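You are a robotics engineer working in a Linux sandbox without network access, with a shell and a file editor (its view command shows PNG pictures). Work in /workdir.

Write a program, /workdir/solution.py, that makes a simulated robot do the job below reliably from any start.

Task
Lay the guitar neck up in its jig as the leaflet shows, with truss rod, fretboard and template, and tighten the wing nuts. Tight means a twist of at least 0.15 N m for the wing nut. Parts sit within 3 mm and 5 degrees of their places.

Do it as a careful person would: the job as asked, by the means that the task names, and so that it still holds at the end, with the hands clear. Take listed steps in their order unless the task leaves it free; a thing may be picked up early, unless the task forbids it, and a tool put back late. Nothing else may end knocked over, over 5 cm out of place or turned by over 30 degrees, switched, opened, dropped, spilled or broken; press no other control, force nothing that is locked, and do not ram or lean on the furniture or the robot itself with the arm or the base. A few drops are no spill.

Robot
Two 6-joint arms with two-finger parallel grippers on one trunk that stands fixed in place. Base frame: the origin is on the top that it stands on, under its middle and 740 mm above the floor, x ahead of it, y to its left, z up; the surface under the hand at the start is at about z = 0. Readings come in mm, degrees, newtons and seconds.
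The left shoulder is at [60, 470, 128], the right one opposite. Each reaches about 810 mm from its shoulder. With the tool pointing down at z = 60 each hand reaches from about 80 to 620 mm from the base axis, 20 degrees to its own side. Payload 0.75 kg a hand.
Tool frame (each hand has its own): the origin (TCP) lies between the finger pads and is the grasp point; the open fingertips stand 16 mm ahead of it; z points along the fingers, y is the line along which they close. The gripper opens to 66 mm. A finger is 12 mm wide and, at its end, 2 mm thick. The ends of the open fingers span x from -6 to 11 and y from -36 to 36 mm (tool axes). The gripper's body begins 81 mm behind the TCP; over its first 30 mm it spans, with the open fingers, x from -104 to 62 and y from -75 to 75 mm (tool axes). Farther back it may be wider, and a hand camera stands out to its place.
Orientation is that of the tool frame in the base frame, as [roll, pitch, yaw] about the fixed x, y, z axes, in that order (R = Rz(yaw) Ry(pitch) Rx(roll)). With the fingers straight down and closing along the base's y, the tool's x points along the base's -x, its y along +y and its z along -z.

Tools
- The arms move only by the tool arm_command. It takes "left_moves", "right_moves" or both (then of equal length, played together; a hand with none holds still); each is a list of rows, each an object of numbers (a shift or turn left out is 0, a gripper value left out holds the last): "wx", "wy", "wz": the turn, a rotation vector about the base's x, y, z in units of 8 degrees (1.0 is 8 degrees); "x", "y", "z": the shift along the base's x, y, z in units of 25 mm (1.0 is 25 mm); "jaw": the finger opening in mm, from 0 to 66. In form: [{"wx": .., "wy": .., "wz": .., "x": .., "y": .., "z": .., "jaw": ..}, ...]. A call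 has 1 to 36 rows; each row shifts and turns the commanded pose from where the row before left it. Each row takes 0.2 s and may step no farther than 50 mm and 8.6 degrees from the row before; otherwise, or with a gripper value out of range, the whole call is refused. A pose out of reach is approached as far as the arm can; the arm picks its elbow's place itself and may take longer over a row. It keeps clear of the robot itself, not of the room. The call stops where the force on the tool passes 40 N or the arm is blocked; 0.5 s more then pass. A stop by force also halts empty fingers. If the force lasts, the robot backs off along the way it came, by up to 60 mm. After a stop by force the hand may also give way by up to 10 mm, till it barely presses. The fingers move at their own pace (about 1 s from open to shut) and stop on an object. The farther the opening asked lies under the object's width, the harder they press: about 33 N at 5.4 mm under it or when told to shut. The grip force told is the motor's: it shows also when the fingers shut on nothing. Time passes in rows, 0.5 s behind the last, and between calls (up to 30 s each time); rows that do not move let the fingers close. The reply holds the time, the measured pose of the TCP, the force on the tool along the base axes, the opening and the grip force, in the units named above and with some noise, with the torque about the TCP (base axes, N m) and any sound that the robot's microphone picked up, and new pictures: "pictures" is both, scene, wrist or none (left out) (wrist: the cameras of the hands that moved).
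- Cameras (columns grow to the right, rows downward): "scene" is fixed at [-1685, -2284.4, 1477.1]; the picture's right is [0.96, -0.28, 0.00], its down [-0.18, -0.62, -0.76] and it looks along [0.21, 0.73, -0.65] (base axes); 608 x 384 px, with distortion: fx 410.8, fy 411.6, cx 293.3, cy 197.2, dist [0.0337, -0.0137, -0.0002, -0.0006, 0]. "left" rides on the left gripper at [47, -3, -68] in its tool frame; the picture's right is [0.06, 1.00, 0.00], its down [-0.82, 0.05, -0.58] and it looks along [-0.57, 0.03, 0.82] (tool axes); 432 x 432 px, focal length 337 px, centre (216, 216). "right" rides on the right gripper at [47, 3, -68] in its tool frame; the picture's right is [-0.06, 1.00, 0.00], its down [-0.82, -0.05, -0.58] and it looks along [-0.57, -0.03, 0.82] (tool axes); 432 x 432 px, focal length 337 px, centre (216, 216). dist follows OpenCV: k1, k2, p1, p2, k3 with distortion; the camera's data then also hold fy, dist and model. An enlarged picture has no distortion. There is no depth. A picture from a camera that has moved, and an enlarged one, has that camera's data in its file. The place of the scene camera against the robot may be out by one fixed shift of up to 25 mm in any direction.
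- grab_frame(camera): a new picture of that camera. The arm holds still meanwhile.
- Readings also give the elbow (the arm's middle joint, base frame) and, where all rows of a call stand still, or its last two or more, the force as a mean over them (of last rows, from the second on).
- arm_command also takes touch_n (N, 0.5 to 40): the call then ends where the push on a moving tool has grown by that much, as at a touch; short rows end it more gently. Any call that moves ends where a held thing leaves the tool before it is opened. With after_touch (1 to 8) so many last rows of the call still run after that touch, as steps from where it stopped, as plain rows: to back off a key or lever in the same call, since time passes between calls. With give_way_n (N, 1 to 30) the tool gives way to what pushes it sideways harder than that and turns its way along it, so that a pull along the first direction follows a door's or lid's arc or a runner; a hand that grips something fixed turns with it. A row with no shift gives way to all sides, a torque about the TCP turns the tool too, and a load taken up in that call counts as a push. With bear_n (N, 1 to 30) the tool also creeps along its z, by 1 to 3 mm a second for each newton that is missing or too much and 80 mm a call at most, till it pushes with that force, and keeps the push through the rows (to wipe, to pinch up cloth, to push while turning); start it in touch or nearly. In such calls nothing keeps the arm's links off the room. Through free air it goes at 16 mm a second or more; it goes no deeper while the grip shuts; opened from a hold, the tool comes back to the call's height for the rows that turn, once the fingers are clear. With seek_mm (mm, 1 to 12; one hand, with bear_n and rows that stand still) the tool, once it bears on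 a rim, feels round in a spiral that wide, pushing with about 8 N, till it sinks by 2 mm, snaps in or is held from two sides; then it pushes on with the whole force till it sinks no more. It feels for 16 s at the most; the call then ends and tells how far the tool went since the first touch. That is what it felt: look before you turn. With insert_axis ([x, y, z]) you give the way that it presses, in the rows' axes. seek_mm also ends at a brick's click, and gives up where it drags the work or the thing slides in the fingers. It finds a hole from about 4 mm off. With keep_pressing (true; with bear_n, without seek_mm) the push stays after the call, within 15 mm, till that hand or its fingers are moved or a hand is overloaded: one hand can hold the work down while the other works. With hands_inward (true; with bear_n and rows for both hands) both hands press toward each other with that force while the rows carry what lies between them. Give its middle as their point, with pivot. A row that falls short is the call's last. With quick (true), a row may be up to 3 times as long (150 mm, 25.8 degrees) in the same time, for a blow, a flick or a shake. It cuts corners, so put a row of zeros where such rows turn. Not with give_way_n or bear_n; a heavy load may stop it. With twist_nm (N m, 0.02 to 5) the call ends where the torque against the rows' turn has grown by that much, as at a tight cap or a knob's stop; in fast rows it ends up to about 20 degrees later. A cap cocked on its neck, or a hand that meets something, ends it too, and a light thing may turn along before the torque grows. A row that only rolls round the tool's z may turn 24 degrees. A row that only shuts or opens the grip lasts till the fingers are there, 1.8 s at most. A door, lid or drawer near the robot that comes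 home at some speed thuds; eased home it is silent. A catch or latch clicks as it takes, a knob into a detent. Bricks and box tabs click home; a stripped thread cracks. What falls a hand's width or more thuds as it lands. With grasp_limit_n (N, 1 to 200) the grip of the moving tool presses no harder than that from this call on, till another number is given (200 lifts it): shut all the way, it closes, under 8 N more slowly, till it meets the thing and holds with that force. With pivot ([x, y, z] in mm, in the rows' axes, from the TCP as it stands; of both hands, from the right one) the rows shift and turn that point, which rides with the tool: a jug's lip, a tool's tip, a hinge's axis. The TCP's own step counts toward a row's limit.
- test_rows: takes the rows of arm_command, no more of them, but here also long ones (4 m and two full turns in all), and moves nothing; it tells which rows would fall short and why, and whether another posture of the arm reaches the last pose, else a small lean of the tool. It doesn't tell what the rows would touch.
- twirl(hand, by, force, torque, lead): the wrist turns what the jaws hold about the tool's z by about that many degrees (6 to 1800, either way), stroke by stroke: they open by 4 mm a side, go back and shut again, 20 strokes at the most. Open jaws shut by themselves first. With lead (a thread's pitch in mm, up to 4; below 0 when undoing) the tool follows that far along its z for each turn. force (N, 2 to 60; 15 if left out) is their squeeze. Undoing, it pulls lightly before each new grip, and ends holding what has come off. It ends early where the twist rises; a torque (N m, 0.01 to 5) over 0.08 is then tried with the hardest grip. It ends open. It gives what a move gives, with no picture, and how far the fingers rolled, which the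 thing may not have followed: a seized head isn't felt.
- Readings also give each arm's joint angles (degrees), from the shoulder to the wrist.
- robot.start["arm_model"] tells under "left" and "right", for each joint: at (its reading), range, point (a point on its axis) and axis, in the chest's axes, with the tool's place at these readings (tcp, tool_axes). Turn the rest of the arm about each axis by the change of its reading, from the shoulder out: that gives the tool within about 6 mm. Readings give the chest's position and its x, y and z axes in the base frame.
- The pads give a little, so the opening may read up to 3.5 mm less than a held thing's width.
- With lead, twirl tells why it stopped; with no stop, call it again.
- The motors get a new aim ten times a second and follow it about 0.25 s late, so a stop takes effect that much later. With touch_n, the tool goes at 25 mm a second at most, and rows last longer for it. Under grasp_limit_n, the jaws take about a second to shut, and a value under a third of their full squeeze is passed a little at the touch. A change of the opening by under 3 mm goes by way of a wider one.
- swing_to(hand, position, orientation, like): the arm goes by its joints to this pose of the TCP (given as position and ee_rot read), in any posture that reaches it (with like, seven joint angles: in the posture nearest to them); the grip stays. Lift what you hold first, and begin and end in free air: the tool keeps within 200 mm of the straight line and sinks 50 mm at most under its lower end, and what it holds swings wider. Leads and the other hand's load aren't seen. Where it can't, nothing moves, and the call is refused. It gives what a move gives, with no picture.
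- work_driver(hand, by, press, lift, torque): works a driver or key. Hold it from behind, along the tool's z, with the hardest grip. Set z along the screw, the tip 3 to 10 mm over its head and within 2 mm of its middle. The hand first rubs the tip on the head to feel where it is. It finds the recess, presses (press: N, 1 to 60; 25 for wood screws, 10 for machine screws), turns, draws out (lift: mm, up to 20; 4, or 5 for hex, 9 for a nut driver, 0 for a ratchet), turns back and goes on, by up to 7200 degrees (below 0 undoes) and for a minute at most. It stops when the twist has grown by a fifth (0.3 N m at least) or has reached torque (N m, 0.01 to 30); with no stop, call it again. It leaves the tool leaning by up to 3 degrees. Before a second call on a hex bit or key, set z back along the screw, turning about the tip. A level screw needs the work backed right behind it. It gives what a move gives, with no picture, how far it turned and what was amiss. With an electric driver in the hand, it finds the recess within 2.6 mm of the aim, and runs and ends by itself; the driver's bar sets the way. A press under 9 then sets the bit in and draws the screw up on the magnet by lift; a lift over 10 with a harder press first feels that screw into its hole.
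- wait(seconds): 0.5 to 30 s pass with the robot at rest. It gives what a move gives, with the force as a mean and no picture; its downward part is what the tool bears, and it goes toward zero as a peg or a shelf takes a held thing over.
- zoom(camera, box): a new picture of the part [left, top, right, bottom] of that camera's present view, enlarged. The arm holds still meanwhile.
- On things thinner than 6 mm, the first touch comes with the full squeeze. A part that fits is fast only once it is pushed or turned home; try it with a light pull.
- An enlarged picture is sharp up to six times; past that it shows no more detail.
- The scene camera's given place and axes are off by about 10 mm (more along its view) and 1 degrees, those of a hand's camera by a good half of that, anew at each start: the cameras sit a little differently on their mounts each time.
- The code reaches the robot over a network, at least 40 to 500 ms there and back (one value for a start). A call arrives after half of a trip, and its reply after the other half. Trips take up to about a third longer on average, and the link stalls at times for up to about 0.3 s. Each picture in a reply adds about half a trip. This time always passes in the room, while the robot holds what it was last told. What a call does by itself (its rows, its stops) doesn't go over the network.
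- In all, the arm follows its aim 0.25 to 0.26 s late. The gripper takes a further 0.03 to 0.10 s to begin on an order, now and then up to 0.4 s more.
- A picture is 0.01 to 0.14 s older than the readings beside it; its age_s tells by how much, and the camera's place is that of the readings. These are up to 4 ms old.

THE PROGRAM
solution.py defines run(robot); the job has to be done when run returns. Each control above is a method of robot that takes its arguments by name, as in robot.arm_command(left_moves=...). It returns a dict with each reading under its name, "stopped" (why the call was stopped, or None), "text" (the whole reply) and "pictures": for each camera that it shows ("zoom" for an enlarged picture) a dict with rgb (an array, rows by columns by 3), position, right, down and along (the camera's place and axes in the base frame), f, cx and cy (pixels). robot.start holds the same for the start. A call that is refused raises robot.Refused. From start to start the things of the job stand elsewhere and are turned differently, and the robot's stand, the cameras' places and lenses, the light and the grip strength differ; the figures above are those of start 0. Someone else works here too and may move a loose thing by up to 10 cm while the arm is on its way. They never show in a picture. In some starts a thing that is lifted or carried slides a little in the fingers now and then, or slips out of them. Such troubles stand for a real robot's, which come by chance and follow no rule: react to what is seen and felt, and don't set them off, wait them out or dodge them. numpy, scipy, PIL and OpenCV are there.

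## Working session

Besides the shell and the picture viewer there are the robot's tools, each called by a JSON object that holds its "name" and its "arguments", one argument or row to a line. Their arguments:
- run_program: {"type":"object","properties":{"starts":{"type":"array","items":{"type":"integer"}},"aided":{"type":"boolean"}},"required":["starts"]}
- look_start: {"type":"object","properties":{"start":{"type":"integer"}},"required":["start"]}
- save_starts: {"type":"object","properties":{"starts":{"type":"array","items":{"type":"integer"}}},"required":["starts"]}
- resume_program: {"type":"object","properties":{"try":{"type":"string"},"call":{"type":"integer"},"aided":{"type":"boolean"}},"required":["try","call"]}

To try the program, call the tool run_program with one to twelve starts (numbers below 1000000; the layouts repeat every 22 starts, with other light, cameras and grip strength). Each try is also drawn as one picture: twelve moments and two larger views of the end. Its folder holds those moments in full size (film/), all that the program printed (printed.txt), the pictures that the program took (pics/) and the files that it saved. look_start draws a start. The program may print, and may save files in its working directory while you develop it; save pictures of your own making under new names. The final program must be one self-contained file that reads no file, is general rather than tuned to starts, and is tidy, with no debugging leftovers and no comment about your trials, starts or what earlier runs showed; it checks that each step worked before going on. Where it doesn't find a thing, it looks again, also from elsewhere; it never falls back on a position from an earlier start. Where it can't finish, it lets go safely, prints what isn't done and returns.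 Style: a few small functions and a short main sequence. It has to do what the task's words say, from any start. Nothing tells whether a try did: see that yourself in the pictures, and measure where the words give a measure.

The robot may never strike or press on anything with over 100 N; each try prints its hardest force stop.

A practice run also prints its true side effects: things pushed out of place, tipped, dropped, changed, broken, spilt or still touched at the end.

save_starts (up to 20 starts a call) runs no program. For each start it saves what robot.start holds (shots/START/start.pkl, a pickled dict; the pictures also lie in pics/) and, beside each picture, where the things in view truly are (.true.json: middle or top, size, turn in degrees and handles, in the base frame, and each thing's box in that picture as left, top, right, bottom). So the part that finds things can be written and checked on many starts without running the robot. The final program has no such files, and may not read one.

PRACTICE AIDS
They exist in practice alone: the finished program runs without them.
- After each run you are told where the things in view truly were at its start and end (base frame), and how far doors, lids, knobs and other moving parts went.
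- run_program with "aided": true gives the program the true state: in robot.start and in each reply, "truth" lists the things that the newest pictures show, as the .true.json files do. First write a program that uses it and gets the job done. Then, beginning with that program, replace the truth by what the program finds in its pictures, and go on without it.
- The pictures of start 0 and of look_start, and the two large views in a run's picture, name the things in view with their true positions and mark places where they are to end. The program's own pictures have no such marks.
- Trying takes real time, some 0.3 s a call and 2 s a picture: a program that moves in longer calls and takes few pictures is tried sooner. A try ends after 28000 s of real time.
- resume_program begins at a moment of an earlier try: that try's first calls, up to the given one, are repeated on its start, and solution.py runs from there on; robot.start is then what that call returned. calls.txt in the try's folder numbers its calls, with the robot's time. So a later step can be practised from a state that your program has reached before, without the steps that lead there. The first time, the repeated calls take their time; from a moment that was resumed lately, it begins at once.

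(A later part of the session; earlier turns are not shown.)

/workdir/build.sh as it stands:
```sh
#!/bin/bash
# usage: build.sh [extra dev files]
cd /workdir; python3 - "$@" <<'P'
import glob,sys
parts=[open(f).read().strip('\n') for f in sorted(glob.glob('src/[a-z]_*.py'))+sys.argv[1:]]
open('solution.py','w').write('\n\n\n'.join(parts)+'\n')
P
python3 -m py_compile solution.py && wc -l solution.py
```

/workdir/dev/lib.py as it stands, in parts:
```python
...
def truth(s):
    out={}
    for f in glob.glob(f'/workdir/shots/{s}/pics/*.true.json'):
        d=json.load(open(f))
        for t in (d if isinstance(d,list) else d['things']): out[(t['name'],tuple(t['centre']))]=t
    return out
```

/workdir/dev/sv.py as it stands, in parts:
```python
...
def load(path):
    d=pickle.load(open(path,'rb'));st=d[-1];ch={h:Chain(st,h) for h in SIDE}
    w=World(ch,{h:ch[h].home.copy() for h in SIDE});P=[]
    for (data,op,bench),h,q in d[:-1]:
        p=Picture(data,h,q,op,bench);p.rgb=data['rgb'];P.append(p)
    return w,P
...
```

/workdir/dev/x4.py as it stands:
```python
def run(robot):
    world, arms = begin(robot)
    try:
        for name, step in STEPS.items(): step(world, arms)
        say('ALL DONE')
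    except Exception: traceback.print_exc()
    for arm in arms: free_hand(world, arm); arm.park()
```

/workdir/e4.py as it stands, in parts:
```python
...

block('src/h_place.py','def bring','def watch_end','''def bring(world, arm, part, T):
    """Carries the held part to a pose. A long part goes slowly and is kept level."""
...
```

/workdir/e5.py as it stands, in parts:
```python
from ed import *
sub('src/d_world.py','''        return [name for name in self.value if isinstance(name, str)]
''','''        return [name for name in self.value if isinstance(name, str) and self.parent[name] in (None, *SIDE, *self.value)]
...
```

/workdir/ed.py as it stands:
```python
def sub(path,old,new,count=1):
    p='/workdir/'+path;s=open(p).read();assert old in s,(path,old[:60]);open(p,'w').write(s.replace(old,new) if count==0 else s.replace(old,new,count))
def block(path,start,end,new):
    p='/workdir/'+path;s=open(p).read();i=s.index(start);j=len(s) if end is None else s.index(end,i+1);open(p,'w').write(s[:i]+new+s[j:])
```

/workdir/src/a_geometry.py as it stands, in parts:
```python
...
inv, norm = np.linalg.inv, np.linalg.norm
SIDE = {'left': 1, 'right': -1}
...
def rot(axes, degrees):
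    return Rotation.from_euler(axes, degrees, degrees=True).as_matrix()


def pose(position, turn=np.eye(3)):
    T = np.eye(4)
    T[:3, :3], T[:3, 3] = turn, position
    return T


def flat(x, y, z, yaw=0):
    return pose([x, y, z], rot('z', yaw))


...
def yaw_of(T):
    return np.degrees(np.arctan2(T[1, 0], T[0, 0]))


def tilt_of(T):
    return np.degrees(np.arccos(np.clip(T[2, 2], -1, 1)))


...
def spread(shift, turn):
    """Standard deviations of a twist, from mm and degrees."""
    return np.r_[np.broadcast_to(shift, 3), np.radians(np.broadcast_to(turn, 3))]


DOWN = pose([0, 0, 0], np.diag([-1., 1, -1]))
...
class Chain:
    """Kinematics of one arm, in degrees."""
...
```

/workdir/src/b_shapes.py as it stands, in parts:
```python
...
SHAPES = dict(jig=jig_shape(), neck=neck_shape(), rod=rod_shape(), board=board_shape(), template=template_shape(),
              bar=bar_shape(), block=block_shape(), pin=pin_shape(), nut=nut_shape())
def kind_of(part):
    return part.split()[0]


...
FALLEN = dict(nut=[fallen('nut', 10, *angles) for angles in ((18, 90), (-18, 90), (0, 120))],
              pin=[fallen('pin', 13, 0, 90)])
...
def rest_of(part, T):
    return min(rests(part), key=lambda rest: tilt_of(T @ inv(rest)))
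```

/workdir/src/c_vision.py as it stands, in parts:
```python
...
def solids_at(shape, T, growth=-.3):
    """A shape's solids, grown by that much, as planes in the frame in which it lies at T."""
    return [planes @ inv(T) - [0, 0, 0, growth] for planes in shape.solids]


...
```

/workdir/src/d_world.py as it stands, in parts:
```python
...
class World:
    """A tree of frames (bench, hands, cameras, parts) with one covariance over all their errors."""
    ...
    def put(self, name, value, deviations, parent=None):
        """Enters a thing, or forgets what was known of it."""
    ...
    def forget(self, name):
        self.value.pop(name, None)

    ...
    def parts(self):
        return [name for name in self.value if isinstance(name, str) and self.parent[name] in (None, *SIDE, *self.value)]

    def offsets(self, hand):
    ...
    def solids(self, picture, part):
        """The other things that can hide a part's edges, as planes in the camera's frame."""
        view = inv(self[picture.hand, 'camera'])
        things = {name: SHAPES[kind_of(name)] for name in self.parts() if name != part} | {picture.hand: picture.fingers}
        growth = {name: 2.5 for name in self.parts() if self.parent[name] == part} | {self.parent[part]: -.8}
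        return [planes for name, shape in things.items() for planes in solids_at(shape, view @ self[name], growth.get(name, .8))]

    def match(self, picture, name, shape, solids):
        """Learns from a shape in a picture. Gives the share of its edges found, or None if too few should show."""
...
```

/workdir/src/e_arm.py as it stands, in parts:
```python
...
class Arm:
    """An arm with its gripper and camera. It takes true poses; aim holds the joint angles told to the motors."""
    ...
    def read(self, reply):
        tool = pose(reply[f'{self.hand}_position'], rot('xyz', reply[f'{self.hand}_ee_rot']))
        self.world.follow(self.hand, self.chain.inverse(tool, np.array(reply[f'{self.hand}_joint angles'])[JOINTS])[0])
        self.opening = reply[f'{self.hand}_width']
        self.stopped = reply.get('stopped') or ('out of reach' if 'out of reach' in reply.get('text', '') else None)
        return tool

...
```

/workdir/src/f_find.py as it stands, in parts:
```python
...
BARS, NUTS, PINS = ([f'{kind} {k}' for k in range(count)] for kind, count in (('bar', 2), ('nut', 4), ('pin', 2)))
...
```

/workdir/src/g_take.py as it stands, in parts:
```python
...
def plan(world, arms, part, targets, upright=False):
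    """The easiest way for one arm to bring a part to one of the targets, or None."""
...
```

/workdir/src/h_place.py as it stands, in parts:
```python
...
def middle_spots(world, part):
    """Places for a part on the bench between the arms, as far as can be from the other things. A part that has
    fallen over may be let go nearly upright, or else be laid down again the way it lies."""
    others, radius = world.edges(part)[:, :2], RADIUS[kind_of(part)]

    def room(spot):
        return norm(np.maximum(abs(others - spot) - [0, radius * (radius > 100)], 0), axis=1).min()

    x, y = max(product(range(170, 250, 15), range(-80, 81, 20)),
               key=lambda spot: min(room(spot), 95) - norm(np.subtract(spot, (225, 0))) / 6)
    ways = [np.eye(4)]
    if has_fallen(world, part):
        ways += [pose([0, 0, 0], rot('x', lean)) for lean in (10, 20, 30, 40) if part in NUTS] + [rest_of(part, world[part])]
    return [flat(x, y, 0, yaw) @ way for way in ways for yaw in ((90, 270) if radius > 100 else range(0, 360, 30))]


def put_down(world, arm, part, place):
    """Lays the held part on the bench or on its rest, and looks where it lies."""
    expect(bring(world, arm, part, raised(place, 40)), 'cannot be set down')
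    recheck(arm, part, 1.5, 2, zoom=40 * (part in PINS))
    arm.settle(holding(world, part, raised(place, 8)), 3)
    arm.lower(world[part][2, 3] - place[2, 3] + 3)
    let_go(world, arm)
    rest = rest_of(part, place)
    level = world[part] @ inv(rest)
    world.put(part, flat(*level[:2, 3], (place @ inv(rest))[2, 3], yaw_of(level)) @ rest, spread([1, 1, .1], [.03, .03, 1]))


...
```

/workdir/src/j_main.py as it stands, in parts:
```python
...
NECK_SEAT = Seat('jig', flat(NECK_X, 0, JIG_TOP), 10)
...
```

```bash
cd /workdir && cat > dev/p1.py <<'E'
exec(open('/workdir/dev/lib.py').read())
NAMES = dict(jig='neck jig',neck='routed neck', rod='truss rod', board='drilled', template='peghead', bar='clamp bar', block='pin block', nut='wing nut')
class R: pass
def setup(s):
    r=R();r.start=pickle.load(open(f'/workdir/shots/{s}/start.pkl','rb'))
    ch={h:Chain(r.start,h) for h in SIDE};w=World(ch,{h:ch[h].home for h in SIDE});arms=[Arm(r,w,h) for h in SIDE]
    return w,arms
if __name__=='__main__' and len(sys.argv)==1:
    for k,t in truth(0).items(): print(t)
E
python3 dev/p1.py | cut -c1-260; cat dev/sv.py | head -30; cat tab.py
```

```text
{'name': 'routed neck blank', 'centre': [237.0, 136.0, 13.0], 'size': [655.0, 84.0, 26.0], 'yaw': -89.0, 'tilt': 0, 'foot_top_z': [0.0, 26.0]}
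{'name': 'truss rod', 'centre': [473.0, 351.0, 17.0], 'size': [428.0, 9.0, 9.0], 'yaw': -90.0, 'tilt': 0, 'foot_top_z': [12.0, 21.0], 'box': [173, 193, 350, 213]}
{'name': 'locating pin', 'centre': [358.0, -274.0, 22.0], 'size': [6.0, 6.0, 26.0], 'yaw': 111.0, 'tilt': 0, 'foot_top_z': [9.0, 35.0]}
{'name': 'locating pin', 'centre': [399.0, -258.0, 22.0], 'size': [6.0, 6.0, 26.0], 'yaw': 111.0, 'tilt': 0, 'foot_top_z': [9.0, 35.0]}
{'name': 'drilled fretboard', 'centre': [536.0, 351.0, 15.0], 'size': [465.0, 54.0, 6.0], 'yaw': -90.0, 'tilt': 0, 'foot_top_z': [12.0, 18.0], 'box': [155, 223, 371, 269]}
{'name': 'peghead template', 'centre': [486.0, -149.0, 15.0], 'size': [172.0, 70.0, 6.0], 'yaw': -90.0, 'tilt': 0, 'foot_top_z': [12.0, 18.0]}
{'name': 'clamp bar', 'centre': [626.0, -204.0, 8.0], 'size': [24.0, 116.0, 16.0], 'yaw': 58.0, 'tilt': 0, 'foot_top_z': [0.0, 16.0]}
{'name': 'clamp bar', 'centre': [515.0, 47.0, 8.0], 'size': [24.0, 116.0, 16.0], 'yaw': -86.0, 'tilt': 0, 'foot_top_z': [0.0, 16.0], 'box': [80, 170, 112, 261]}
{'name': 'pin block', 'centre': [378.0, -266.0, 9.0], 'size': [32.0, 90.0, 18.0], 'yaw': -69.0, 'tilt': 0, 'foot_top_z': [0.0, 18.0]}
{'name': 'template rest', 'centre': [487.0, -148.0, 6.0], 'size': [92.0, 60.0, 12.0], 'yaw': -90.0, 'tilt': 0, 'foot_top_z': [0.0, 12.0]}
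{'name': 'fretboard rest', 'centre': [511.0, 351.0, 6.0], 'size': [312.0, 120.0, 12.0], 'yaw': -90.0, 'tilt': 0, 'foot_top_z': [0.0, 12.0], 'box': [215, 176, 358, 263]}
{'name': 'leaflet', 'centre': [695.0, 136.0, 133.0], 'size': [420.0, 193.0, 265.0], 'yaw': -91.0, 'tilt': 0, 'foot_top_z': [0.0, 265.0], 'box': [0, 265, 338, 432]}
exec(open('/workdir/dev/lib.py').read())
def load(path):
    d=pickle.load(open(path,'rb'));st=d[-1];ch={h:Chain(st,h) for h in SIDE}
    w=World(ch,{h:ch[h].home.copy() for h in SIDE});P=[]
    for (data,op,bench),h,q in d[:-1]:
        p=Picture(data,h,q,op,bench);p.rgb=data['rgb'];P.append(p)
    return w,P
def look(run,n):
    snap,(data,op,bench),h,q=pickle.load(open(f'/workdir/runs/{run}/looks/{n:04d}.pkl','rb'))
    st=pickle.load(open(sorted(glob.glob(f'/workdir/runs/{run}/survey_*.pkl')+glob.glob(f'/workdir/runs/{run}/start.pkl'))[0],'rb'))[-1];ch={g:Chain(st,g) for g in SIDE}
    w=World(ch,{g:ch[g].home.copy() for g in SIDE});w.restore(snap);p=Picture(data,h,q,op,bench);p.rgb=data['rgb'];w.follow(h,q)
    return w,p
def crop(w,p,part,mm=22,out=400,at=(0,0,13)):
    c=apply(w.relative(part,(p.hand,'camera'))[0],at);u=p.project(c);r=mm*p.f/c[2];z=out/2/r
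    M=np.array([[z,0,out/2-z*(u[0]-.5)-.5],[0,z,out/2-z*(u[1]-.5)-.5]]);im=cv2.warpAffine(p.rgb,M,(out,out),flags=cv2.INTER_CUBIC)
    for n in w.parts():
        px,nm,sl,col,dk=visible_edges(p,SHAPES[kind_of(n)],w.relative(n,(p.hand,'camera'))[0],w.solids(p,n))
        if not len(px): continue
        m,o,_=find_edges(p,px,nm,col,dk,3);ok=((m>.15)&(abs(o)<1.5)).any(1)
        for v,g in zip(px,ok): cv2.circle(im,tuple(np.int32(((v-u)*z+out/2-.5)*8)),10,(0,255,0) if g else (255,0,255),-1,cv2.LINE_AA,3)
    return np.ascontiguousarray(im[::-1,::-1])
import json,sys,pickle
from collections import defaultdict
T=defaultdict(list)
import glob,os
for s in sorted(int(os.path.basename(p)) for p in glob.glob('shots/*')):
    d=json.load(open(f'shots/{s}/pics/000_scene.true.json'))
    seen=defaultdict(int)
    for t in d['things']:
        seen[t['name']]+=1
        T[t['name']+str(seen[t['name']])].append((s,t['centre'],t['size'],t['yaw'],{k:v for k,v in t.items() if k not in('name','centre','size','yaw','tilt','foot_top_z','box')}))
for k,v in T.items():
    print(k)
    print('  '+' | '.join(f"{s}:{int(c[0])},{int(c[1])},{int(c[2])} y{int(y)}"+(f" {e}" if e else '') for s,c,z,y,e in v))
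    print('  sizes',set(tuple(z) for s,c,z,y,e in v))
```

```bash
cd /workdir && python3 - <<'E'
exec(open('/workdir/dev/lib.py').read())
print({t['name'] for s in range(22) for t in truth(s).values()})
for s in range(22): print(s,sum(t['name'].startswith('wing') for t in truth(s).values()),[t['centre'] for t in truth(s).values() if 'jig' in t['name']])
E
ls runs | tr '\n' ' '; ls runs/019_start0 | head -30; ls dev/sv*.pkl; grep -l "nut" dev/*.py | head -30
```

```text
{'routed neck blank', 'drilled fretboard', 'pin block', 'template rest', 'upper cross brace', 'string pack', 'peghead template', 'truss rod', 'clamp bar', 'ukulele end block', 'lower cross brace', 'locating pin', 'fretboard rest', 'leaflet', 'straight brace', 'wing nut'}
0 0 []
1 0 []
2 0 []
3 0 []
4 0 []
5 0 []
6 0 []
7 0 []
8 0 []
9 4 []
10 0 []
11 0 []
12 1 []
13 0 []
14 0 []
15 0 []
16 0 []
17 1 []
18 0 []
19 0 []
20 0 []
21 0 []
002_start1 004_start0 005_start0 005_start1 005_start10 005_start2 005_start3 005_start4 005_start5 005_start6 005_start7 005_start8 005_start9 006_start0 006_start22 006_start44 006_start66 007_start2 008_start2 008_start5 009_start2 009_start5 010_start2 011_start2 011_start5 012_start0 012_start2 012_start4 012_start8 013_start0 013_start1 013_start12 013_start2 014_start2 015_start3 015_start5 015_start7 015_start9 016_start3 016_start5 016_start7 016_start9 017_start3 018_start19 018_start2 018_start3 018_start8 019_start0 019_start19 019_start3 019_start8 020_start1 020_start12 020_start20 020_start21 021_start20 021_start21 calls.txt
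cp_113.pkl
cp_133.pkl
cp_158.pkl
cp_182.pkl
cp_204.pkl
cp_22.pkl
cp_231.pkl
cp_258.pkl
cp_291.pkl
cp_321.pkl
cp_349.pkl
cp_403.pkl
cp_457.pkl
cp_480.pkl
cp_51.pkl
cp_523.pkl
cp_544.pkl
cp_600.pkl
cp_631.pkl
cp_653.pkl
cp_678.pkl
cp_701.pkl
film
film.png
looks
nuts
pics
printed.txt
solution.py
dev/sv0.pkl
dev/sv1.pkl
dev/sv10.pkl
dev/sv2.pkl
dev/sv3.pkl
dev/sv4.pkl
dev/sv5.pkl
dev/sv6.pkl
dev/sv7.pkl
dev/sv8.pkl
dev/sv9.pkl
dev/b3.py
dev/dbg.py
dev/fake.py
dev/p1.py
dev/u2.py
dev/u3.py
dev/u4.py
dev/v1.py
dev/w3.py
dev/x2.py
dev/x3.py
dev/x5.py
dev/x7.py
dev/y1.py
dev/y2.py
dev/y3.py
dev/z1.py
dev/z2.py
```

```bash
cd /workdir && cat > e6.py <<'E'
from ed import *
sub('src/d_world.py','''        return [name for name in self.value if isinstance(name, str) and self.parent[name] in (None, *SIDE, *self.value)]
''','''        known = (None, *SIDE, *self.value)
        return [name for name in self.value if isinstance(name, str) and self.parent[name] in known]
''')
sub('src/d_world.py','''        things = {name: SHAPES[kind_of(name)] for name in self.parts() if name != part} | {picture.hand: picture.fingers}
''','''        things = {name: SHAPES[kind_of(name)] for name in self.parts() if name != part}
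        things[picture.hand] = picture.fingers
''')
sub('src/d_world.py','''        return [planes for name, shape in things.items() for planes in solids_at(shape, view @ self[name], growth.get(name, .8))]
''','''        return [planes for name, shape in things.items()
                for planes in solids_at(shape, view @ self[name], growth.get(name, .8))]
''')
sub('src/h_place.py','''        ways += [pose([0, 0, 0], rot('x', lean)) for lean in (10, 20, 30, 40) if part in NUTS] + [rest_of(part, world[part])]
''','''        ways += [pose([0, 0, 0], rot('x', lean)) for lean in (10, 20, 30, 40) if part in NUTS]
        ways += [rest_of(part, world[part])]
''')
sub('src/h_place.py','''    world.put(part, flat(*level[:2, 3], (place @ inv(rest))[2, 3], yaw_of(level)) @ rest, spread([1, 1, .1], [.03, .03, 1]))
''','''    level = flat(*level[:2, 3], (place @ inv(rest))[2, 3], yaw_of(level))
    world.put(part, level @ rest, spread([1, 1, .1], [.03, .03, 1]))
''')
E
python3 e6.py; cat > dev/p2.py <<'E'
exec(open('/workdir/dev/p1.py').read().split("if __name__")[0])
w,arms=setup(0)
w.put('jig',flat(368,65,0,-90),spread(1,1));w.put('neck',NECK_SEAT.pose,spread(1,1),'jig')
for part in('nut 0','pin 0'):
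  for ri,rest in enumerate(FALLEN[kind_of(part)]):
    if ri==1: continue
    for xy in((200,0),(250,350),(500,-300),(560,100)):
      out=[];t=time.time()
      for yaw in range(0,360,45):
        w.put(part,flat(*xy,0,yaw)@rest,spread(1,1))
        p=plan(w,arms,part,middle_spots(w,part))
        out.append('None' if p is None else f"{p.arm.hand[0]} pick{tilt_of(w[part]@p.leaning@DOWN):.0f} put{tilt_of(p.target@p.grip@DOWN):.0f} res{tilt_of(p.target):.0f}")
      print(part,ri,xy,' | '.join(out),f'{(time.time()-t)/8:.1f}s')
  w.forget(part)
E
OMP_NUM_THREADS=1 python3 dev/p2.py
```

```text
nut 0 0 (200, 0) r pick30 put60 res0 | r pick25 put56 res10 | r pick10 put52 res30 | l pick10 put52 res30 | l pick30 put60 res0 | r pick30 put60 res0 | l pick45 put45 res0 | l pick30 put60 res0 6.1s
nut 0 0 (250, 350) l pick15 put56 res20 | l pick10 put52 res30 | l pick15 put56 res20 | l pick25 put56 res10 | l pick30 put60 res0 | l pick25 put37 res30 | l pick15 put38 res40 | l pick30 put60 res0 2.8s
nut 0 0 (500, -300) r pick30 put60 res0 | r pick30 put60 res0 | r pick30 put60 res0 | r pick30 put60 res0 | r pick30 put60 res0 | r pick25 put56 res10 | r pick25 put56 res10 | r pick30 put60 res0 3.5s
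nut 0 0 (560, 100) l pick25 put25 res90 | l pick30 put30 res90 | l pick20 put20 res90 | None | l pick30 put60 res0 | l pick40 put41 res10 | l pick45 put45 res0 | None 0.8s
nut 0 2 (200, 0) r pick30 put60 res30 | r pick25 put55 res40 | l pick0 put0 res120 | l pick40 put40 res40 | l pick30 put60 res30 | r pick30 put60 res30 | r pick45 put35 res40 | l pick30 put60 res30 4.8s
nut 0 2 (250, 350) l pick0 put0 res120 | l pick0 put0 res120 | l pick25 put55 res40 | l pick25 put55 res40 | l pick30 put60 res30 | l pick40 put40 res40 | l pick0 put0 res120 | l pick30 put60 res30 1.7s
nut 0 2 (500, -300) r pick30 put60 res30 | r pick30 put60 res30 | r pick30 put60 res30 | r pick30 put60 res30 | r pick30 put60 res30 | r pick25 put55 res40 | r pick25 put55 res40 | r pick30 put60 res30 2.8s
nut 0 2 (560, 100) l pick25 put25 res120 | l pick30 put30 res120 | l pick20 put20 res120 | None | l pick30 put60 res30 | l pick40 put40 res40 | l pick40 put40 res40 | None 0.8s
pin 0 0 (200, 0) r pick30 put60 res0 | l pick0 put0 res90 | l pick0 put0 res90 | r pick0 put0 res90 | l pick30 put60 res0 | r pick30 put60 res0 | l pick45 put45 res0 | l pick30 put60 res0 2.2s
pin 0 0 (250, 350) l pick0 put0 res90 | l pick0 put0 res90 | l pick0 put0 res90 | l pick0 put0 res90 | l pick30 put60 res0 | l pick0 put0 res90 | l pick0 put0 res90 | l pick30 put60 res0 1.1s
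pin 0 0 (500, -300) r pick30 put60 res0 | r pick30 put60 res0 | r pick30 put60 res0 | r pick30 put60 res0 | r pick30 put60 res0 | r pick0 put0 res90 | r pick0 put0 res90 | r pick30 put60 res0 1.3s
pin 0 0 (560, 100) l pick25 put25 res90 | l pick30 put30 res90 | l pick20 put20 res90 | None | l pick30 put60 res0 | l pick30 put30 res90 | l pick45 put45 res0 | None 0.4s
```

```bash
cd /workdir && ./build.sh dev/dbg.py dev/x4.py
```

```text
1927 solution.py
```

{"name": "run_program", "arguments": {
  "starts": [1,12,19,21],
  "aided": true
}}

```text
start 1: the program ran to its end; ended at 1476 s after 772 calls; force stops 0; side effects: none; picture: runs/022_start1/film.png
truly, at the start (base frame, mm): routed neck blank middle [225.0, 78.0, 13.0], turned -92.0 degrees; truss rod middle [475.0, 302.0, 17.0], turned -92.0 degrees; locating pin middle [373.0, -303.0, 22.0], turned 83.0 degrees; locating pin middle [417.0, -308.0, 22.0], turned 83.0 degrees; drilled fretboard middle [538.0, 299.0, 15.0], turned -92.0 degrees; peghead template middle [497.0, -189.0, 15.0], turned -89.0 degrees; clamp bar middle [506.0, -11.0, 8.0], turned -96.0 degrees; clamp bar middle [513.0, -65.0, 8.0], turned -90.0 degrees; fretboard rest middle [513.0, 300.0, 6.0], turned -92.0 degrees; template rest middle [498.0, -188.0, 6.0], turned -89.0 degrees; pin block middle [395.0, -306.0, 9.0], turned -97.0 degrees; leaflet middle [696.0, 141.0, 133.0], turned -91.0 degrees
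truly, at the end (base frame, mm): routed neck blank middle [368.0, 113.0, 31.0], turned -90.0 degrees; drilled fretboard middle [368.0, 205.0, 43.0], turned -90.0 degrees; peghead template middle [367.0, -117.0, 37.0], turned -90.0 degrees; clamp bar middle [368.0, 319.0, 54.0], turned -90.0 degrees; clamp bar middle [368.0, 121.0, 54.0], turned -90.0 degrees; wing nut middle [322.0, 120.0, 71.0], turned 56.0 degrees; wing nut middle [414.0, 320.0, 71.0], turned 75.0 degrees; pin block middle [396.0, -305.0, 9.0], turned -98.0 degrees; fretboard rest middle [512.0, 300.0, 6.0], turned -92.0 degrees; upper cross brace middle [368.0, 655.0, 8.0], turned 0.0 degrees; template rest middle [498.0, -188.0, 6.0], turned -89.0 degrees; lower cross brace middle [368.0, 705.0, 8.0], turned 0.0 degrees; straight brace middle [518.0, 670.0, 8.0], turned -90.0 degrees
 the commanded pose is now the measured one
[758 1451s] TURN nut 3 0.2 True z -0.2 tool [410.42 321.92  80.45] give [0. 0. 0. 0. 0. 0.] F [-0.2, 1.9, -1.2] M [-0.03, -0.02, -0.22] w 12.3 roll 105.2
[759 1453s] jaw 54 tool [410.43 321.92  80.35] give [ 0.    0.   -0.1  -0.    0.01  1.  ] F [0.5, 0.6, 0.0] M [0.0, -0.05, 0.01] w 54.2
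[760 1453s] look left jig:0.43 neck:0.66 board:0.96 bar 0:0.40
[760 1453s] sweep 0.47 [ 1 -2] (0.0,0.0,0.0 yaw 20.00 tilt 0.00)
[760 1453s]    nut True jig (-205.0,46.1,60.8 yaw -14.25 tilt 0.04)
[760 1453s]     TRUE nut 3 [414.0, 320.0, 71.0] yaw 76.0 tilt 0 z [62.0, 80.0] est (409.6,320.5,60.8 yaw -104.31 tilt 0.09)
[760 1453s] ON STUD nut 3 True z -0.8 TRUE bar 0 [368.0, 319.0, 54.0] yaw -90.0 tilt 0 z [46.0, 62.0] est (363.4,319.7,45.5 yaw 89.90 tilt 0.08)
[761 1455s] jaw 54 tool [410.8  322.15  80.52] give [-0.1  -0.1  -0.1  -0.    0.01  1.  ] F [0.3, -0.6, -0.1] M [-0.03, -0.04, -0.03] w 54.2
[762 1457s] lift 20.0 tool [414.32 321.06 106.55] give [-2.86 -0.95 -7.8   0.27  1.2   0.81] F [0.2, 0.2, -4.4] M [-0.09, -0.05, -0.04] w 54.2
[765 1462s] settle left [ 0.88  0.53 -0.11  0.01 -0.2   0.26] lag [-0.33  0.2   0.22 -0.26  0.11 -0.39]
[766 1467s] NOTE arm_command stopped in row 14 (left hand): the torque grew by the amount asked; the commanded pose is now the measured one stopped in row 14 (left hand): the torque grew by the amount asked; the commanded pose is now the measured one
[766 1467s] TURN nut 3 0.3 True z -0.9 tool [407.81 318.18  81.62] give [0. 0. 0. 0. 0. 0.] F [-0.6, 0.0, 0.1] M [0.07, 0.0, 0.05] w 12.6 roll -72.6
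[767 1469s] jaw 54 tool [407.81 318.18  81.62] give [0. 0. 0. 0. 0. 0.] F [-1.2, 0.6, 0.1] M [0.02, -0.05, 0.05] w 54.3
[768 1469s] look left jig:0.21 board:1.00 bar 0:0.88
[768 1469s] sweep 0.40 [1 2] (0.0,0.0,0.0 yaw 20.00 tilt 0.00)
[768 1469s]    nut True jig (-205.1,46.1,61.4 yaw -15.97 tilt 0.03)
[768 1469s]     TRUE nut 3 [414.0, 320.0, 71.0] yaw 75.0 tilt 0 z [62.0, 80.0] est (409.5,320.5,61.4 yaw -106.02 tilt 0.09)
[768 1469s] ON STUD nut 3 True z -0.2 TRUE bar 0 [368.0, 319.0, 54.0] yaw -90.0 tilt 0 z [46.0, 62.0] est (363.5,319.7,45.4 yaw 89.91 tilt 0.09)
[769 1471s] jaw 54 tool [408.04 318.18  82.03] give [ 0.1 -0.   0.   0.   0.   0. ] F [-1.8, 0.3, -0.6] M [0.0, -0.03, 0.02] w 54.3
[770 1473s] lift 45.0 tool [411.58 317.53 132.63] give [-1.95 -0.97 -8.33  0.49  1.29  0.02] F [-0.3, -1.6, -3.3] M [-0.05, -0.03, 0.02] w 54.3
[771 1475s] CHECKPOINT TIGHT nut 3 cpu 178
[771 1475s] ALL DONE

start 12: the program ran to its end; ended at 1048 s after 613 calls; force stops 0; side effects: none; picture: runs/022_start12/film.png
truly, at the start (base frame, mm): routed neck blank middle [155.0, 74.0, 13.0], turned 81.0 degrees; truss rod middle [467.0, 125.0, 17.0], turned -85.0 degrees; locating pin middle [378.0, -461.0, 22.0], turned 84.0 degrees; drilled fretboard middle [530.0, 129.0, 15.0], turned -85.0 degrees; peghead template middle [502.0, -356.0, 15.0], turned -90.0 degrees; clamp bar middle [489.0, -189.0, 8.0], turned 18.0 degrees; clamp bar middle [658.0, -300.0, 8.0], turned 155.0 degrees; wing nut middle [429.0, 450.0, 9.0], turned -179.0 degrees; lower cross brace middle [368.0, 555.0, 8.0], turned 0.0 degrees; upper cross brace middle [368.0, 505.0, 8.0], turned 0.0 degrees; straight brace middle [518.0, 520.0, 8.0], turned -90.0 degrees;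 pin block middle [400.0, -463.0, 9.0], turned -96.0 degrees; template rest middle [503.0, -355.0, 6.0], turned -90.0 degrees; leaflet middle [691.0, 770.0, 133.0], turned -90.0 degrees; ukulele end block middle [448.0, 1010.0, 29.0], turned -90.0 degrees
truly, at the end (base frame, mm): routed neck blank middle [368.0, -37.0, 31.0], turned -90.0 degrees; locating pin middle [355.0, -120.0, 43.0], turned -45.0 degrees; drilled fretboard middle [369.0, 55.0, 43.0], turned -90.0 degrees; peghead template middle [368.0, -267.0, 37.0], turned -90.0 degrees; clamp bar middle [367.0, 169.0, 54.0], turned -90.0 degrees; clamp bar middle [367.0, -31.0, 54.0], turned 90.0 degrees; wing nut middle [296.0, 40.0, 9.0], turned 113.0 degrees; pin block middle [405.0, -463.0, 9.0], turned -96.0 degrees; upper cross brace middle [368.0, 505.0, 8.0], turned 0.0 degrees; lower cross brace middle [368.0, 555.0, 8.0], turned 0.0 degrees; template rest middle [503.0, -355.0, 6.0], turned -90.0 degrees; straight brace middle [518.0, 520.0, 8.0], turned -90.0 degrees; fretboard rest middle [505.0, 127.0, 6.0], turned -85.0 degrees
[-3.6, 8.2, 28.9] M [0.62, -0.09, 0.16] w 26.7
[602 1030s] lower -19.3 tool [294.22  37.51  34.41] give [-0.42 -0.3   1.5  -0.4  -0.46  0.32] F [-1.7, 2.1, 3.8] M [-0.05, -0.15, 0.01] w 27.8
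[603 1030s] look left jig:0.68
[603 1030s] sweep 0.54 [0 0] (0.0,0.0,0.0 yaw 0.00 tilt 0.00)
[603 1030s]    nut True None (294.7,39.3,0.0 yaw -68.39 tilt 0.00)
[603 1030s]     TRUE nut 3 [296.0, 40.0, 9.0] yaw 113.0 tilt 0 z [0.0, 18.0] est (294.7,39.3,0.0 yaw -68.39 tilt 0.00)
[604 1033s] lift 23.0 tool [294.51  37.05  55.75] give [ -5.33   3.59 -18.03   2.     1.33   0.11] F [-1.7, 0.6, -2.6] M [-0.04, -0.07, 0.0] w 27.6
[605 1034s] settle left [ 0.5  -0.02  0.32 -0.01  0.09 -0.05] lag [-0.24  0.36  0.33 -0.18 -0.23 -0.13]
[606 1036s] lower 25.7 tool [294.62  37.91  34.69] give [ 0.33 -0.45 21.08 -0.41 -0.28  0.3 ] F [-3.7, 8.5, 28.6] M [0.63, -0.13, 0.15] w 26.7
[607 1038s] lower -19.6 tool [294.22  37.9   34.71] give [-0.07 -0.45  1.5  -0.31 -0.19  0.4 ] F [-1.8, 5.3, 3.4] M [-0.06, -0.16, -0.01] w 28.4
[608 1038s] look left jig:0.71
[608 1038s] sweep 0.58 [0 0] (0.0,0.0,0.0 yaw 0.00 tilt 0.00)
[608 1038s]    nut True None (294.8,39.2,0.0 yaw -68.39 tilt 0.00)
[608 1038s]     TRUE nut 3 [296.0, 40.0, 9.0] yaw 113.0 tilt 0 z [0.0, 18.0] est (294.8,39.2,0.0 yaw -68.39 tilt 0.00)
[609 1041s] lift 23.0 tool [294.16  37.16  55.16] give [ -5.61   3.42 -18.55   2.23   1.48   0.12] F [-0.4, 0.9, -3.9] M [-0.06, -0.07, 0.06] w 27.7
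[609 1041s] close in False [ 0.74  0.82 38.62 -0.14 -0.33  0.45]
[609 1041s] MISHAP Mishap is hard to get at in take < fetch < pick_for < start_nut < persist < fit_nuts < run < <module> < _run_code < _run_module_as_main
Traceback (most recent call last):
  File "solution.py", line 1924, in run
    for name, step in STEPS.items(): step(world, arms)
                                     ~~~~^^^^^^^^^^^^^
  File "solution.py", line 1762, in fit_nuts
    started = {nut: persist(start_nut, world, arms, nut, seat) for nut, seat in in_turn(world, arms, NUTS, NUT_SEATS)}
                    ~~~~~~~^^^^^^^^^^^^^^^^^^^^^^^^^^^^^^^^^^^
  File "solution.py", line 1583, in persist
    raise Trouble(f'{part} {mishap}') from None
<run_path>.Trouble: nut 3 is hard to get at
[610 1042s] jaw 28 tool [294.36  37.25  55.88] give [ -5.41   3.52 -17.85   2.13   1.49   0.11] F [-0.2, -0.3, -4.4] M [-0.04, -0.09, 0.03] w 27.7
[611 1044s] lift 45.0 tool [294.37  36.74  99.94] give [ -4.71   2.13 -17.55   2.06   1.33  -0.15] F [-0.3, -0.6, -3.3] M [0.0, -0.1, 0.03] w 27.7

start 19: the program ran to its end; ended at 1463 s after 779 calls; force stops 0; side effects: none; picture: runs/022_start19/film.png
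truly, at the start (base frame, mm): routed neck blank middle [155.0, -63.0, 13.0], turned -88.0 degrees; truss rod middle [425.0, 133.0, 17.0], turned -92.0 degrees; drilled fretboard middle [488.0, 131.0, 15.0], turned -92.0 degrees; peghead template middle [504.0, -382.0, 15.0], turned -83.0 degrees; clamp bar middle [463.0, -148.0, 8.0], turned -81.0 degrees; clamp bar middle [466.0, -227.0, 8.0], turned -96.0 degrees; fretboard rest middle [463.0, 132.0, 6.0], turned -92.0 degrees; leaflet middle [642.0, -23.0, 133.0], turned -90.0 degrees; pin block middle [295.0, -461.0, 9.0], turned -100.0 degrees
truly, at the end (base frame, mm): routed neck blank middle [318.0, -38.0, 31.0], turned -90.0 degrees; locating pin middle [334.0, 265.0, 43.0], turned 130.0 degrees; drilled fretboard middle [318.0, 56.0, 43.0], turned -90.0 degrees; peghead template middle [316.0, -269.0, 37.0], turned -90.0 degrees; clamp bar middle [318.0, 171.0, 54.0], turned 90.0 degrees; clamp bar middle [317.0, -31.0, 54.0], turned -90.0 degrees; wing nut middle [364.0, -30.0, 71.0], turned 71.0 degrees; wing nut middle [272.0, 170.0, 71.0], turned -122.0 degrees; wing nut middle [364.0, 170.0, 71.0], turned -176.0 degrees; wing nut middle [272.0, -30.0, 71.0], turned 42.0 degrees; pin block middle [296.0, -461.0, 9.0], turned -99.0 degrees; template rest middle [505.0, -381.0, 6.0], turned -83.0 degrees; fretboard rest middle [463.0, 132.0, 6.0], turned -92.0 degrees
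 pose is now the measured one
[765 1436s] TURN nut 0 0.2 True z -0.1 tool [276.43 169.21  81.82] give [0. 0. 0. 0. 0. 0.] F [1.4, 1.1, 1.6] M [-0.04, 0.04, -0.27] w 12.6 roll 89.4
[766 1438s] jaw 54 tool [276.33 169.31  81.82] give [-0.1   0.1  -0.   -0.    0.01  1.  ] F [0.8, 0.1, -0.2] M [-0.03, -0.01, -0.02] w 53.8
[767 1438s] look left jig:0.28 board:0.27 bar 0:0.96
[767 1438s] sweep 0.56 [-1  0] (0.0,0.0,0.0 yaw 20.00 tilt 0.00)
[767 1438s]    nut True jig (-204.7,-46.1,61.4 yaw 149.53 tilt 0.11)
[767 1438s]     TRUE nut 0 [272.0, 170.0, 71.0] yaw -121.0 tilt 0 z [62.0, 80.0] est (275.9,169.2,61.6 yaw 59.22 tilt 0.08)
[767 1438s] ON STUD nut 0 True z -0.2 TRUE bar 0 [318.0, 171.0, 54.0] yaw 90.0 tilt 0 z [46.0, 62.0] est (321.4,169.3,45.3 yaw 89.65 tilt 0.03)
[768 1441s] jaw 54 tool [276.63 170.11  82.55] give [-0.1   0.1  -0.   -0.    0.01  1.  ] F [-0.1, -1.1, -1.0] M [-0.03, -0.05, -0.02] w 53.8
[769 1442s] lift 20.0 tool [278.45 167.5  107.18] give [-3.54  0.97 -8.77  0.88  0.83  0.51] F [-0.9, 0.3, -4.0] M [-0.01, 0.01, -0.06] w 53.8
[772 1448s] settle left [-0.64  0.59 -1.14 -0.07 -0.    0.21] lag [-0.27  0.36 -0.23 -0.28  0.32 -0.22]
[773 1453s] NOTE arm_command stopped in row 15 (left hand): the torque grew by the amount asked; the commanded pose is now the measured one stopped in row 15 (left hand): the torque grew by the amount asked; the commanded pose is now the measured one
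[773 1453s] TURN nut 0 0.3 True z -0.2 tool [274.52 167.86  83.23] give [0. 0. 0. 0. 0. 0.] F [0.3, 0.1, 1.6] M [0.03, 0.08, 0.07] w 12.6 roll -85.3
[774 1455s] jaw 54 tool [274.42 167.96  83.23] give [-0.1  0.1 -0.   0.   0.   0. ] F [1.2, -1.2, -0.9] M [-0.07, 0.01, 0.01] w 54.0
[775 1455s] look left jig:0.33 neck:0.69 board:0.87 bar 0:0.35
[775 1455s] sweep 0.42 [0 0] (0.0,0.0,0.0 yaw 24.00 tilt 0.00)
[775 1455s]    nut True jig (-204.7,-46.1,61.3 yaw 148.57 tilt 0.11)
[775 1455s]     TRUE nut 0 [272.0, 170.0, 71.0] yaw -122.0 tilt 0 z [62.0, 80.0] est (276.0,169.1,61.5 yaw 58.26 tilt 0.08)
[775 1455s] ON STUD nut 0 True z -0.3 TRUE bar 0 [318.0, 171.0, 54.0] yaw 90.0 tilt 0 z [46.0, 62.0] est (321.4,169.3,45.3 yaw 89.65 tilt 0.05)
[776 1457s] jaw 54 tool [274.26 167.35  83.47] give [-0.1  0.1 -0.   0.   0.   0. ] F [0.3, -1.1, -0.2] M [0.0, -0.05, -0.03] w 54.0
[777 1460s] lift 45.0 tool [276.51 165.59 134.05] give [-2.63  0.75 -7.97  1.18  0.91 -0.1 ] F [0.7, -0.7, -3.9] M [-0.03, -0.06, 0.02] w 54.0
[778 1461s] CHECKPOINT TIGHT nut 0 cpu 165
[778 1461s] ALL DONE

start 21: the program ran to its end; ended at 1536 s after 727 calls; force stops 0; side effects: none; picture: runs/022_start21/film.png
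truly, at the start (base frame, mm): routed neck blank middle [239.0, -70.0, 13.0], turned -90.0 degrees; truss rod middle [460.0, 59.0, 17.0], turned -92.0 degrees; drilled fretboard middle [523.0, 56.0, 15.0], turned -92.0 degrees; peghead template middle [542.0, -386.0, 15.0], turned -98.0 degrees; clamp bar middle [513.0, -205.0, 8.0], turned -90.0 degrees; clamp bar middle [513.0, -265.0, 8.0], turned -90.0 degrees; fretboard rest middle [498.0, 57.0, 6.0], turned -92.0 degrees; leaflet middle [684.0, -66.0, 133.0], turned -90.0 degrees
truly, at the end (base frame, mm): routed neck blank middle [367.0, -87.0, 31.0], turned -90.0 degrees; drilled fretboard middle [368.0, 6.0, 43.0], turned -90.0 degrees; peghead template middle [366.0, -318.0, 37.0], turned -90.0 degrees; clamp bar middle [368.0, 121.0, 54.0], turned -90.0 degrees; clamp bar middle [369.0, -80.0, 54.0], turned -90.0 degrees; wing nut middle [322.0, -80.0, 71.0], turned -38.0 degrees; pin block middle [323.0, -495.0, 9.0], turned -119.0 degrees; lower cross brace middle [368.0, 505.0, 8.0], turned 0.0 degrees; straight brace middle [518.0, 470.0, 8.0], turned -90.0 degrees; template rest middle [543.0, -385.0, 6.0], turned -98.0 degrees
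ured one
[713 1504s] TURN nut 0 0.2 True z 0.6 tool [322.19 -77.41  83.85] give [0. 0. 0. 0. 0. 0.] F [1.4, 2.7, 1.2] M [-0.08, 0.0, -0.01] w 12.4 roll 121.5
[714 1506s] jaw 54 tool [322.19 -77.21  83.77] give [ 0.    0.2  -0.1   0.09  0.04  0.5 ] F [0.6, 0.7, -0.8] M [-0.01, 0.04, 0.02] w 53.7
[715 1506s] look right jig:0.31 neck:0.79 board:0.91 bar 0:0.05
[715 1506s] sweep 0.40 [ 0 -4] (0.0,0.0,0.0 yaw 28.00 tilt 0.00)
[715 1506s]    nut True jig (-5.0,-46.0,60.7 yaw -123.78 tilt 0.03)
[715 1506s]     TRUE nut 0 [322.0, -80.0, 71.0] yaw -34.0 tilt 0 z [62.0, 80.0] est (321.6,-76.4,60.9 yaw 147.28 tilt 0.02)
[715 1506s] ON STUD nut 0 True z -0.9 TRUE bar 0 [369.0, -80.0, 54.0] yaw -90.0 tilt 0 z [46.0, 62.0] est (366.6,-75.1,45.5 yaw 90.73 tilt 0.19)
[716 1509s] jaw 54 tool [321.54 -76.63  84.21] give [ 0.    0.1  -0.1   0.09  0.04  0.5 ] F [0.6, 1.3, 0.3] M [-0.05, 0.05, 0.0] w 53.7
[717 1511s] lift 20.0 tool [323.7  -74.32 108.59] give [ -2.96  -0.03 -11.24  -1.25   0.85   0.48] F [-0.5, -0.2, -3.6] M [0.07, -0.03, -0.05] w 53.7
[720 1517s] settle right [-0.87  0.27  1.75 -0.14  0.13 -0.  ] lag [-0.33  0.5   0.18 -0.17 -0.24 -0.14]
[721 1525s] NOTE arm_command stopped in row 22 (right hand): the torque grew by the amount asked; the commanded pose is now the measured one stopped in row 22 (right hand): the torque grew by the amount asked; the commanded pose is now the measured one
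[721 1525s] TURN nut 0 0.3 True z -1.0 tool [321.33 -74.27  80.36] give [0. 0. 0. 0. 0. 0.] F [1.6, 3.0, 2.1] M [-0.09, 0.15, 0.24] w 13.3 roll -49.3
[722 1527s] jaw 54 tool [321.62 -73.77  80.29] give [ 0.3   0.5  -0.1   0.15 -0.16  0.01] F [2.0, 2.8, -0.3] M [-0.03, -0.02, -0.03] w 53.2
[723 1527s] look right jig:0.62 neck:0.88 bar 0:0.05
[723 1527s] sweep 0.33 [-1  6] (0.0,0.0,0.0 yaw 36.00 tilt 0.00)
[723 1527s]    nut True jig (-5.1,-45.9,62.7 yaw -125.12 tilt 0.04)
[723 1527s]     TRUE nut 0 [322.0, -80.0, 71.0] yaw -38.0 tilt 0 z [62.0, 80.0] est (321.7,-76.3,62.8 yaw 145.95 tilt 0.04)
[723 1527s] ON STUD nut 0 True z 1.1 TRUE bar 0 [369.0, -80.0, 54.0] yaw -90.0 tilt 0 z [46.0, 62.0] est (366.6,-75.1,45.5 yaw 90.73 tilt 0.20)
[724 1530s] jaw 53 tool [321.24 -73.32  80.24] give [ 0.1   0.3  -0.3   0.12 -0.07  0.  ] F [1.4, 2.4, 0.3] M [-0.02, 0.07, 0.01] w 53.2
[725 1532s] lift 45.0 tool [322.41 -72.08 130.24] give [ -3.45  -0.34 -10.81  -1.1    0.78   0.37] F [-0.4, -0.3, -3.0] M [0.08, 0.01, -0.06] w 53.2
[726 1533s] CHECKPOINT TIGHT nut 0 cpu 167
[726 1533s] ALL DONE
```

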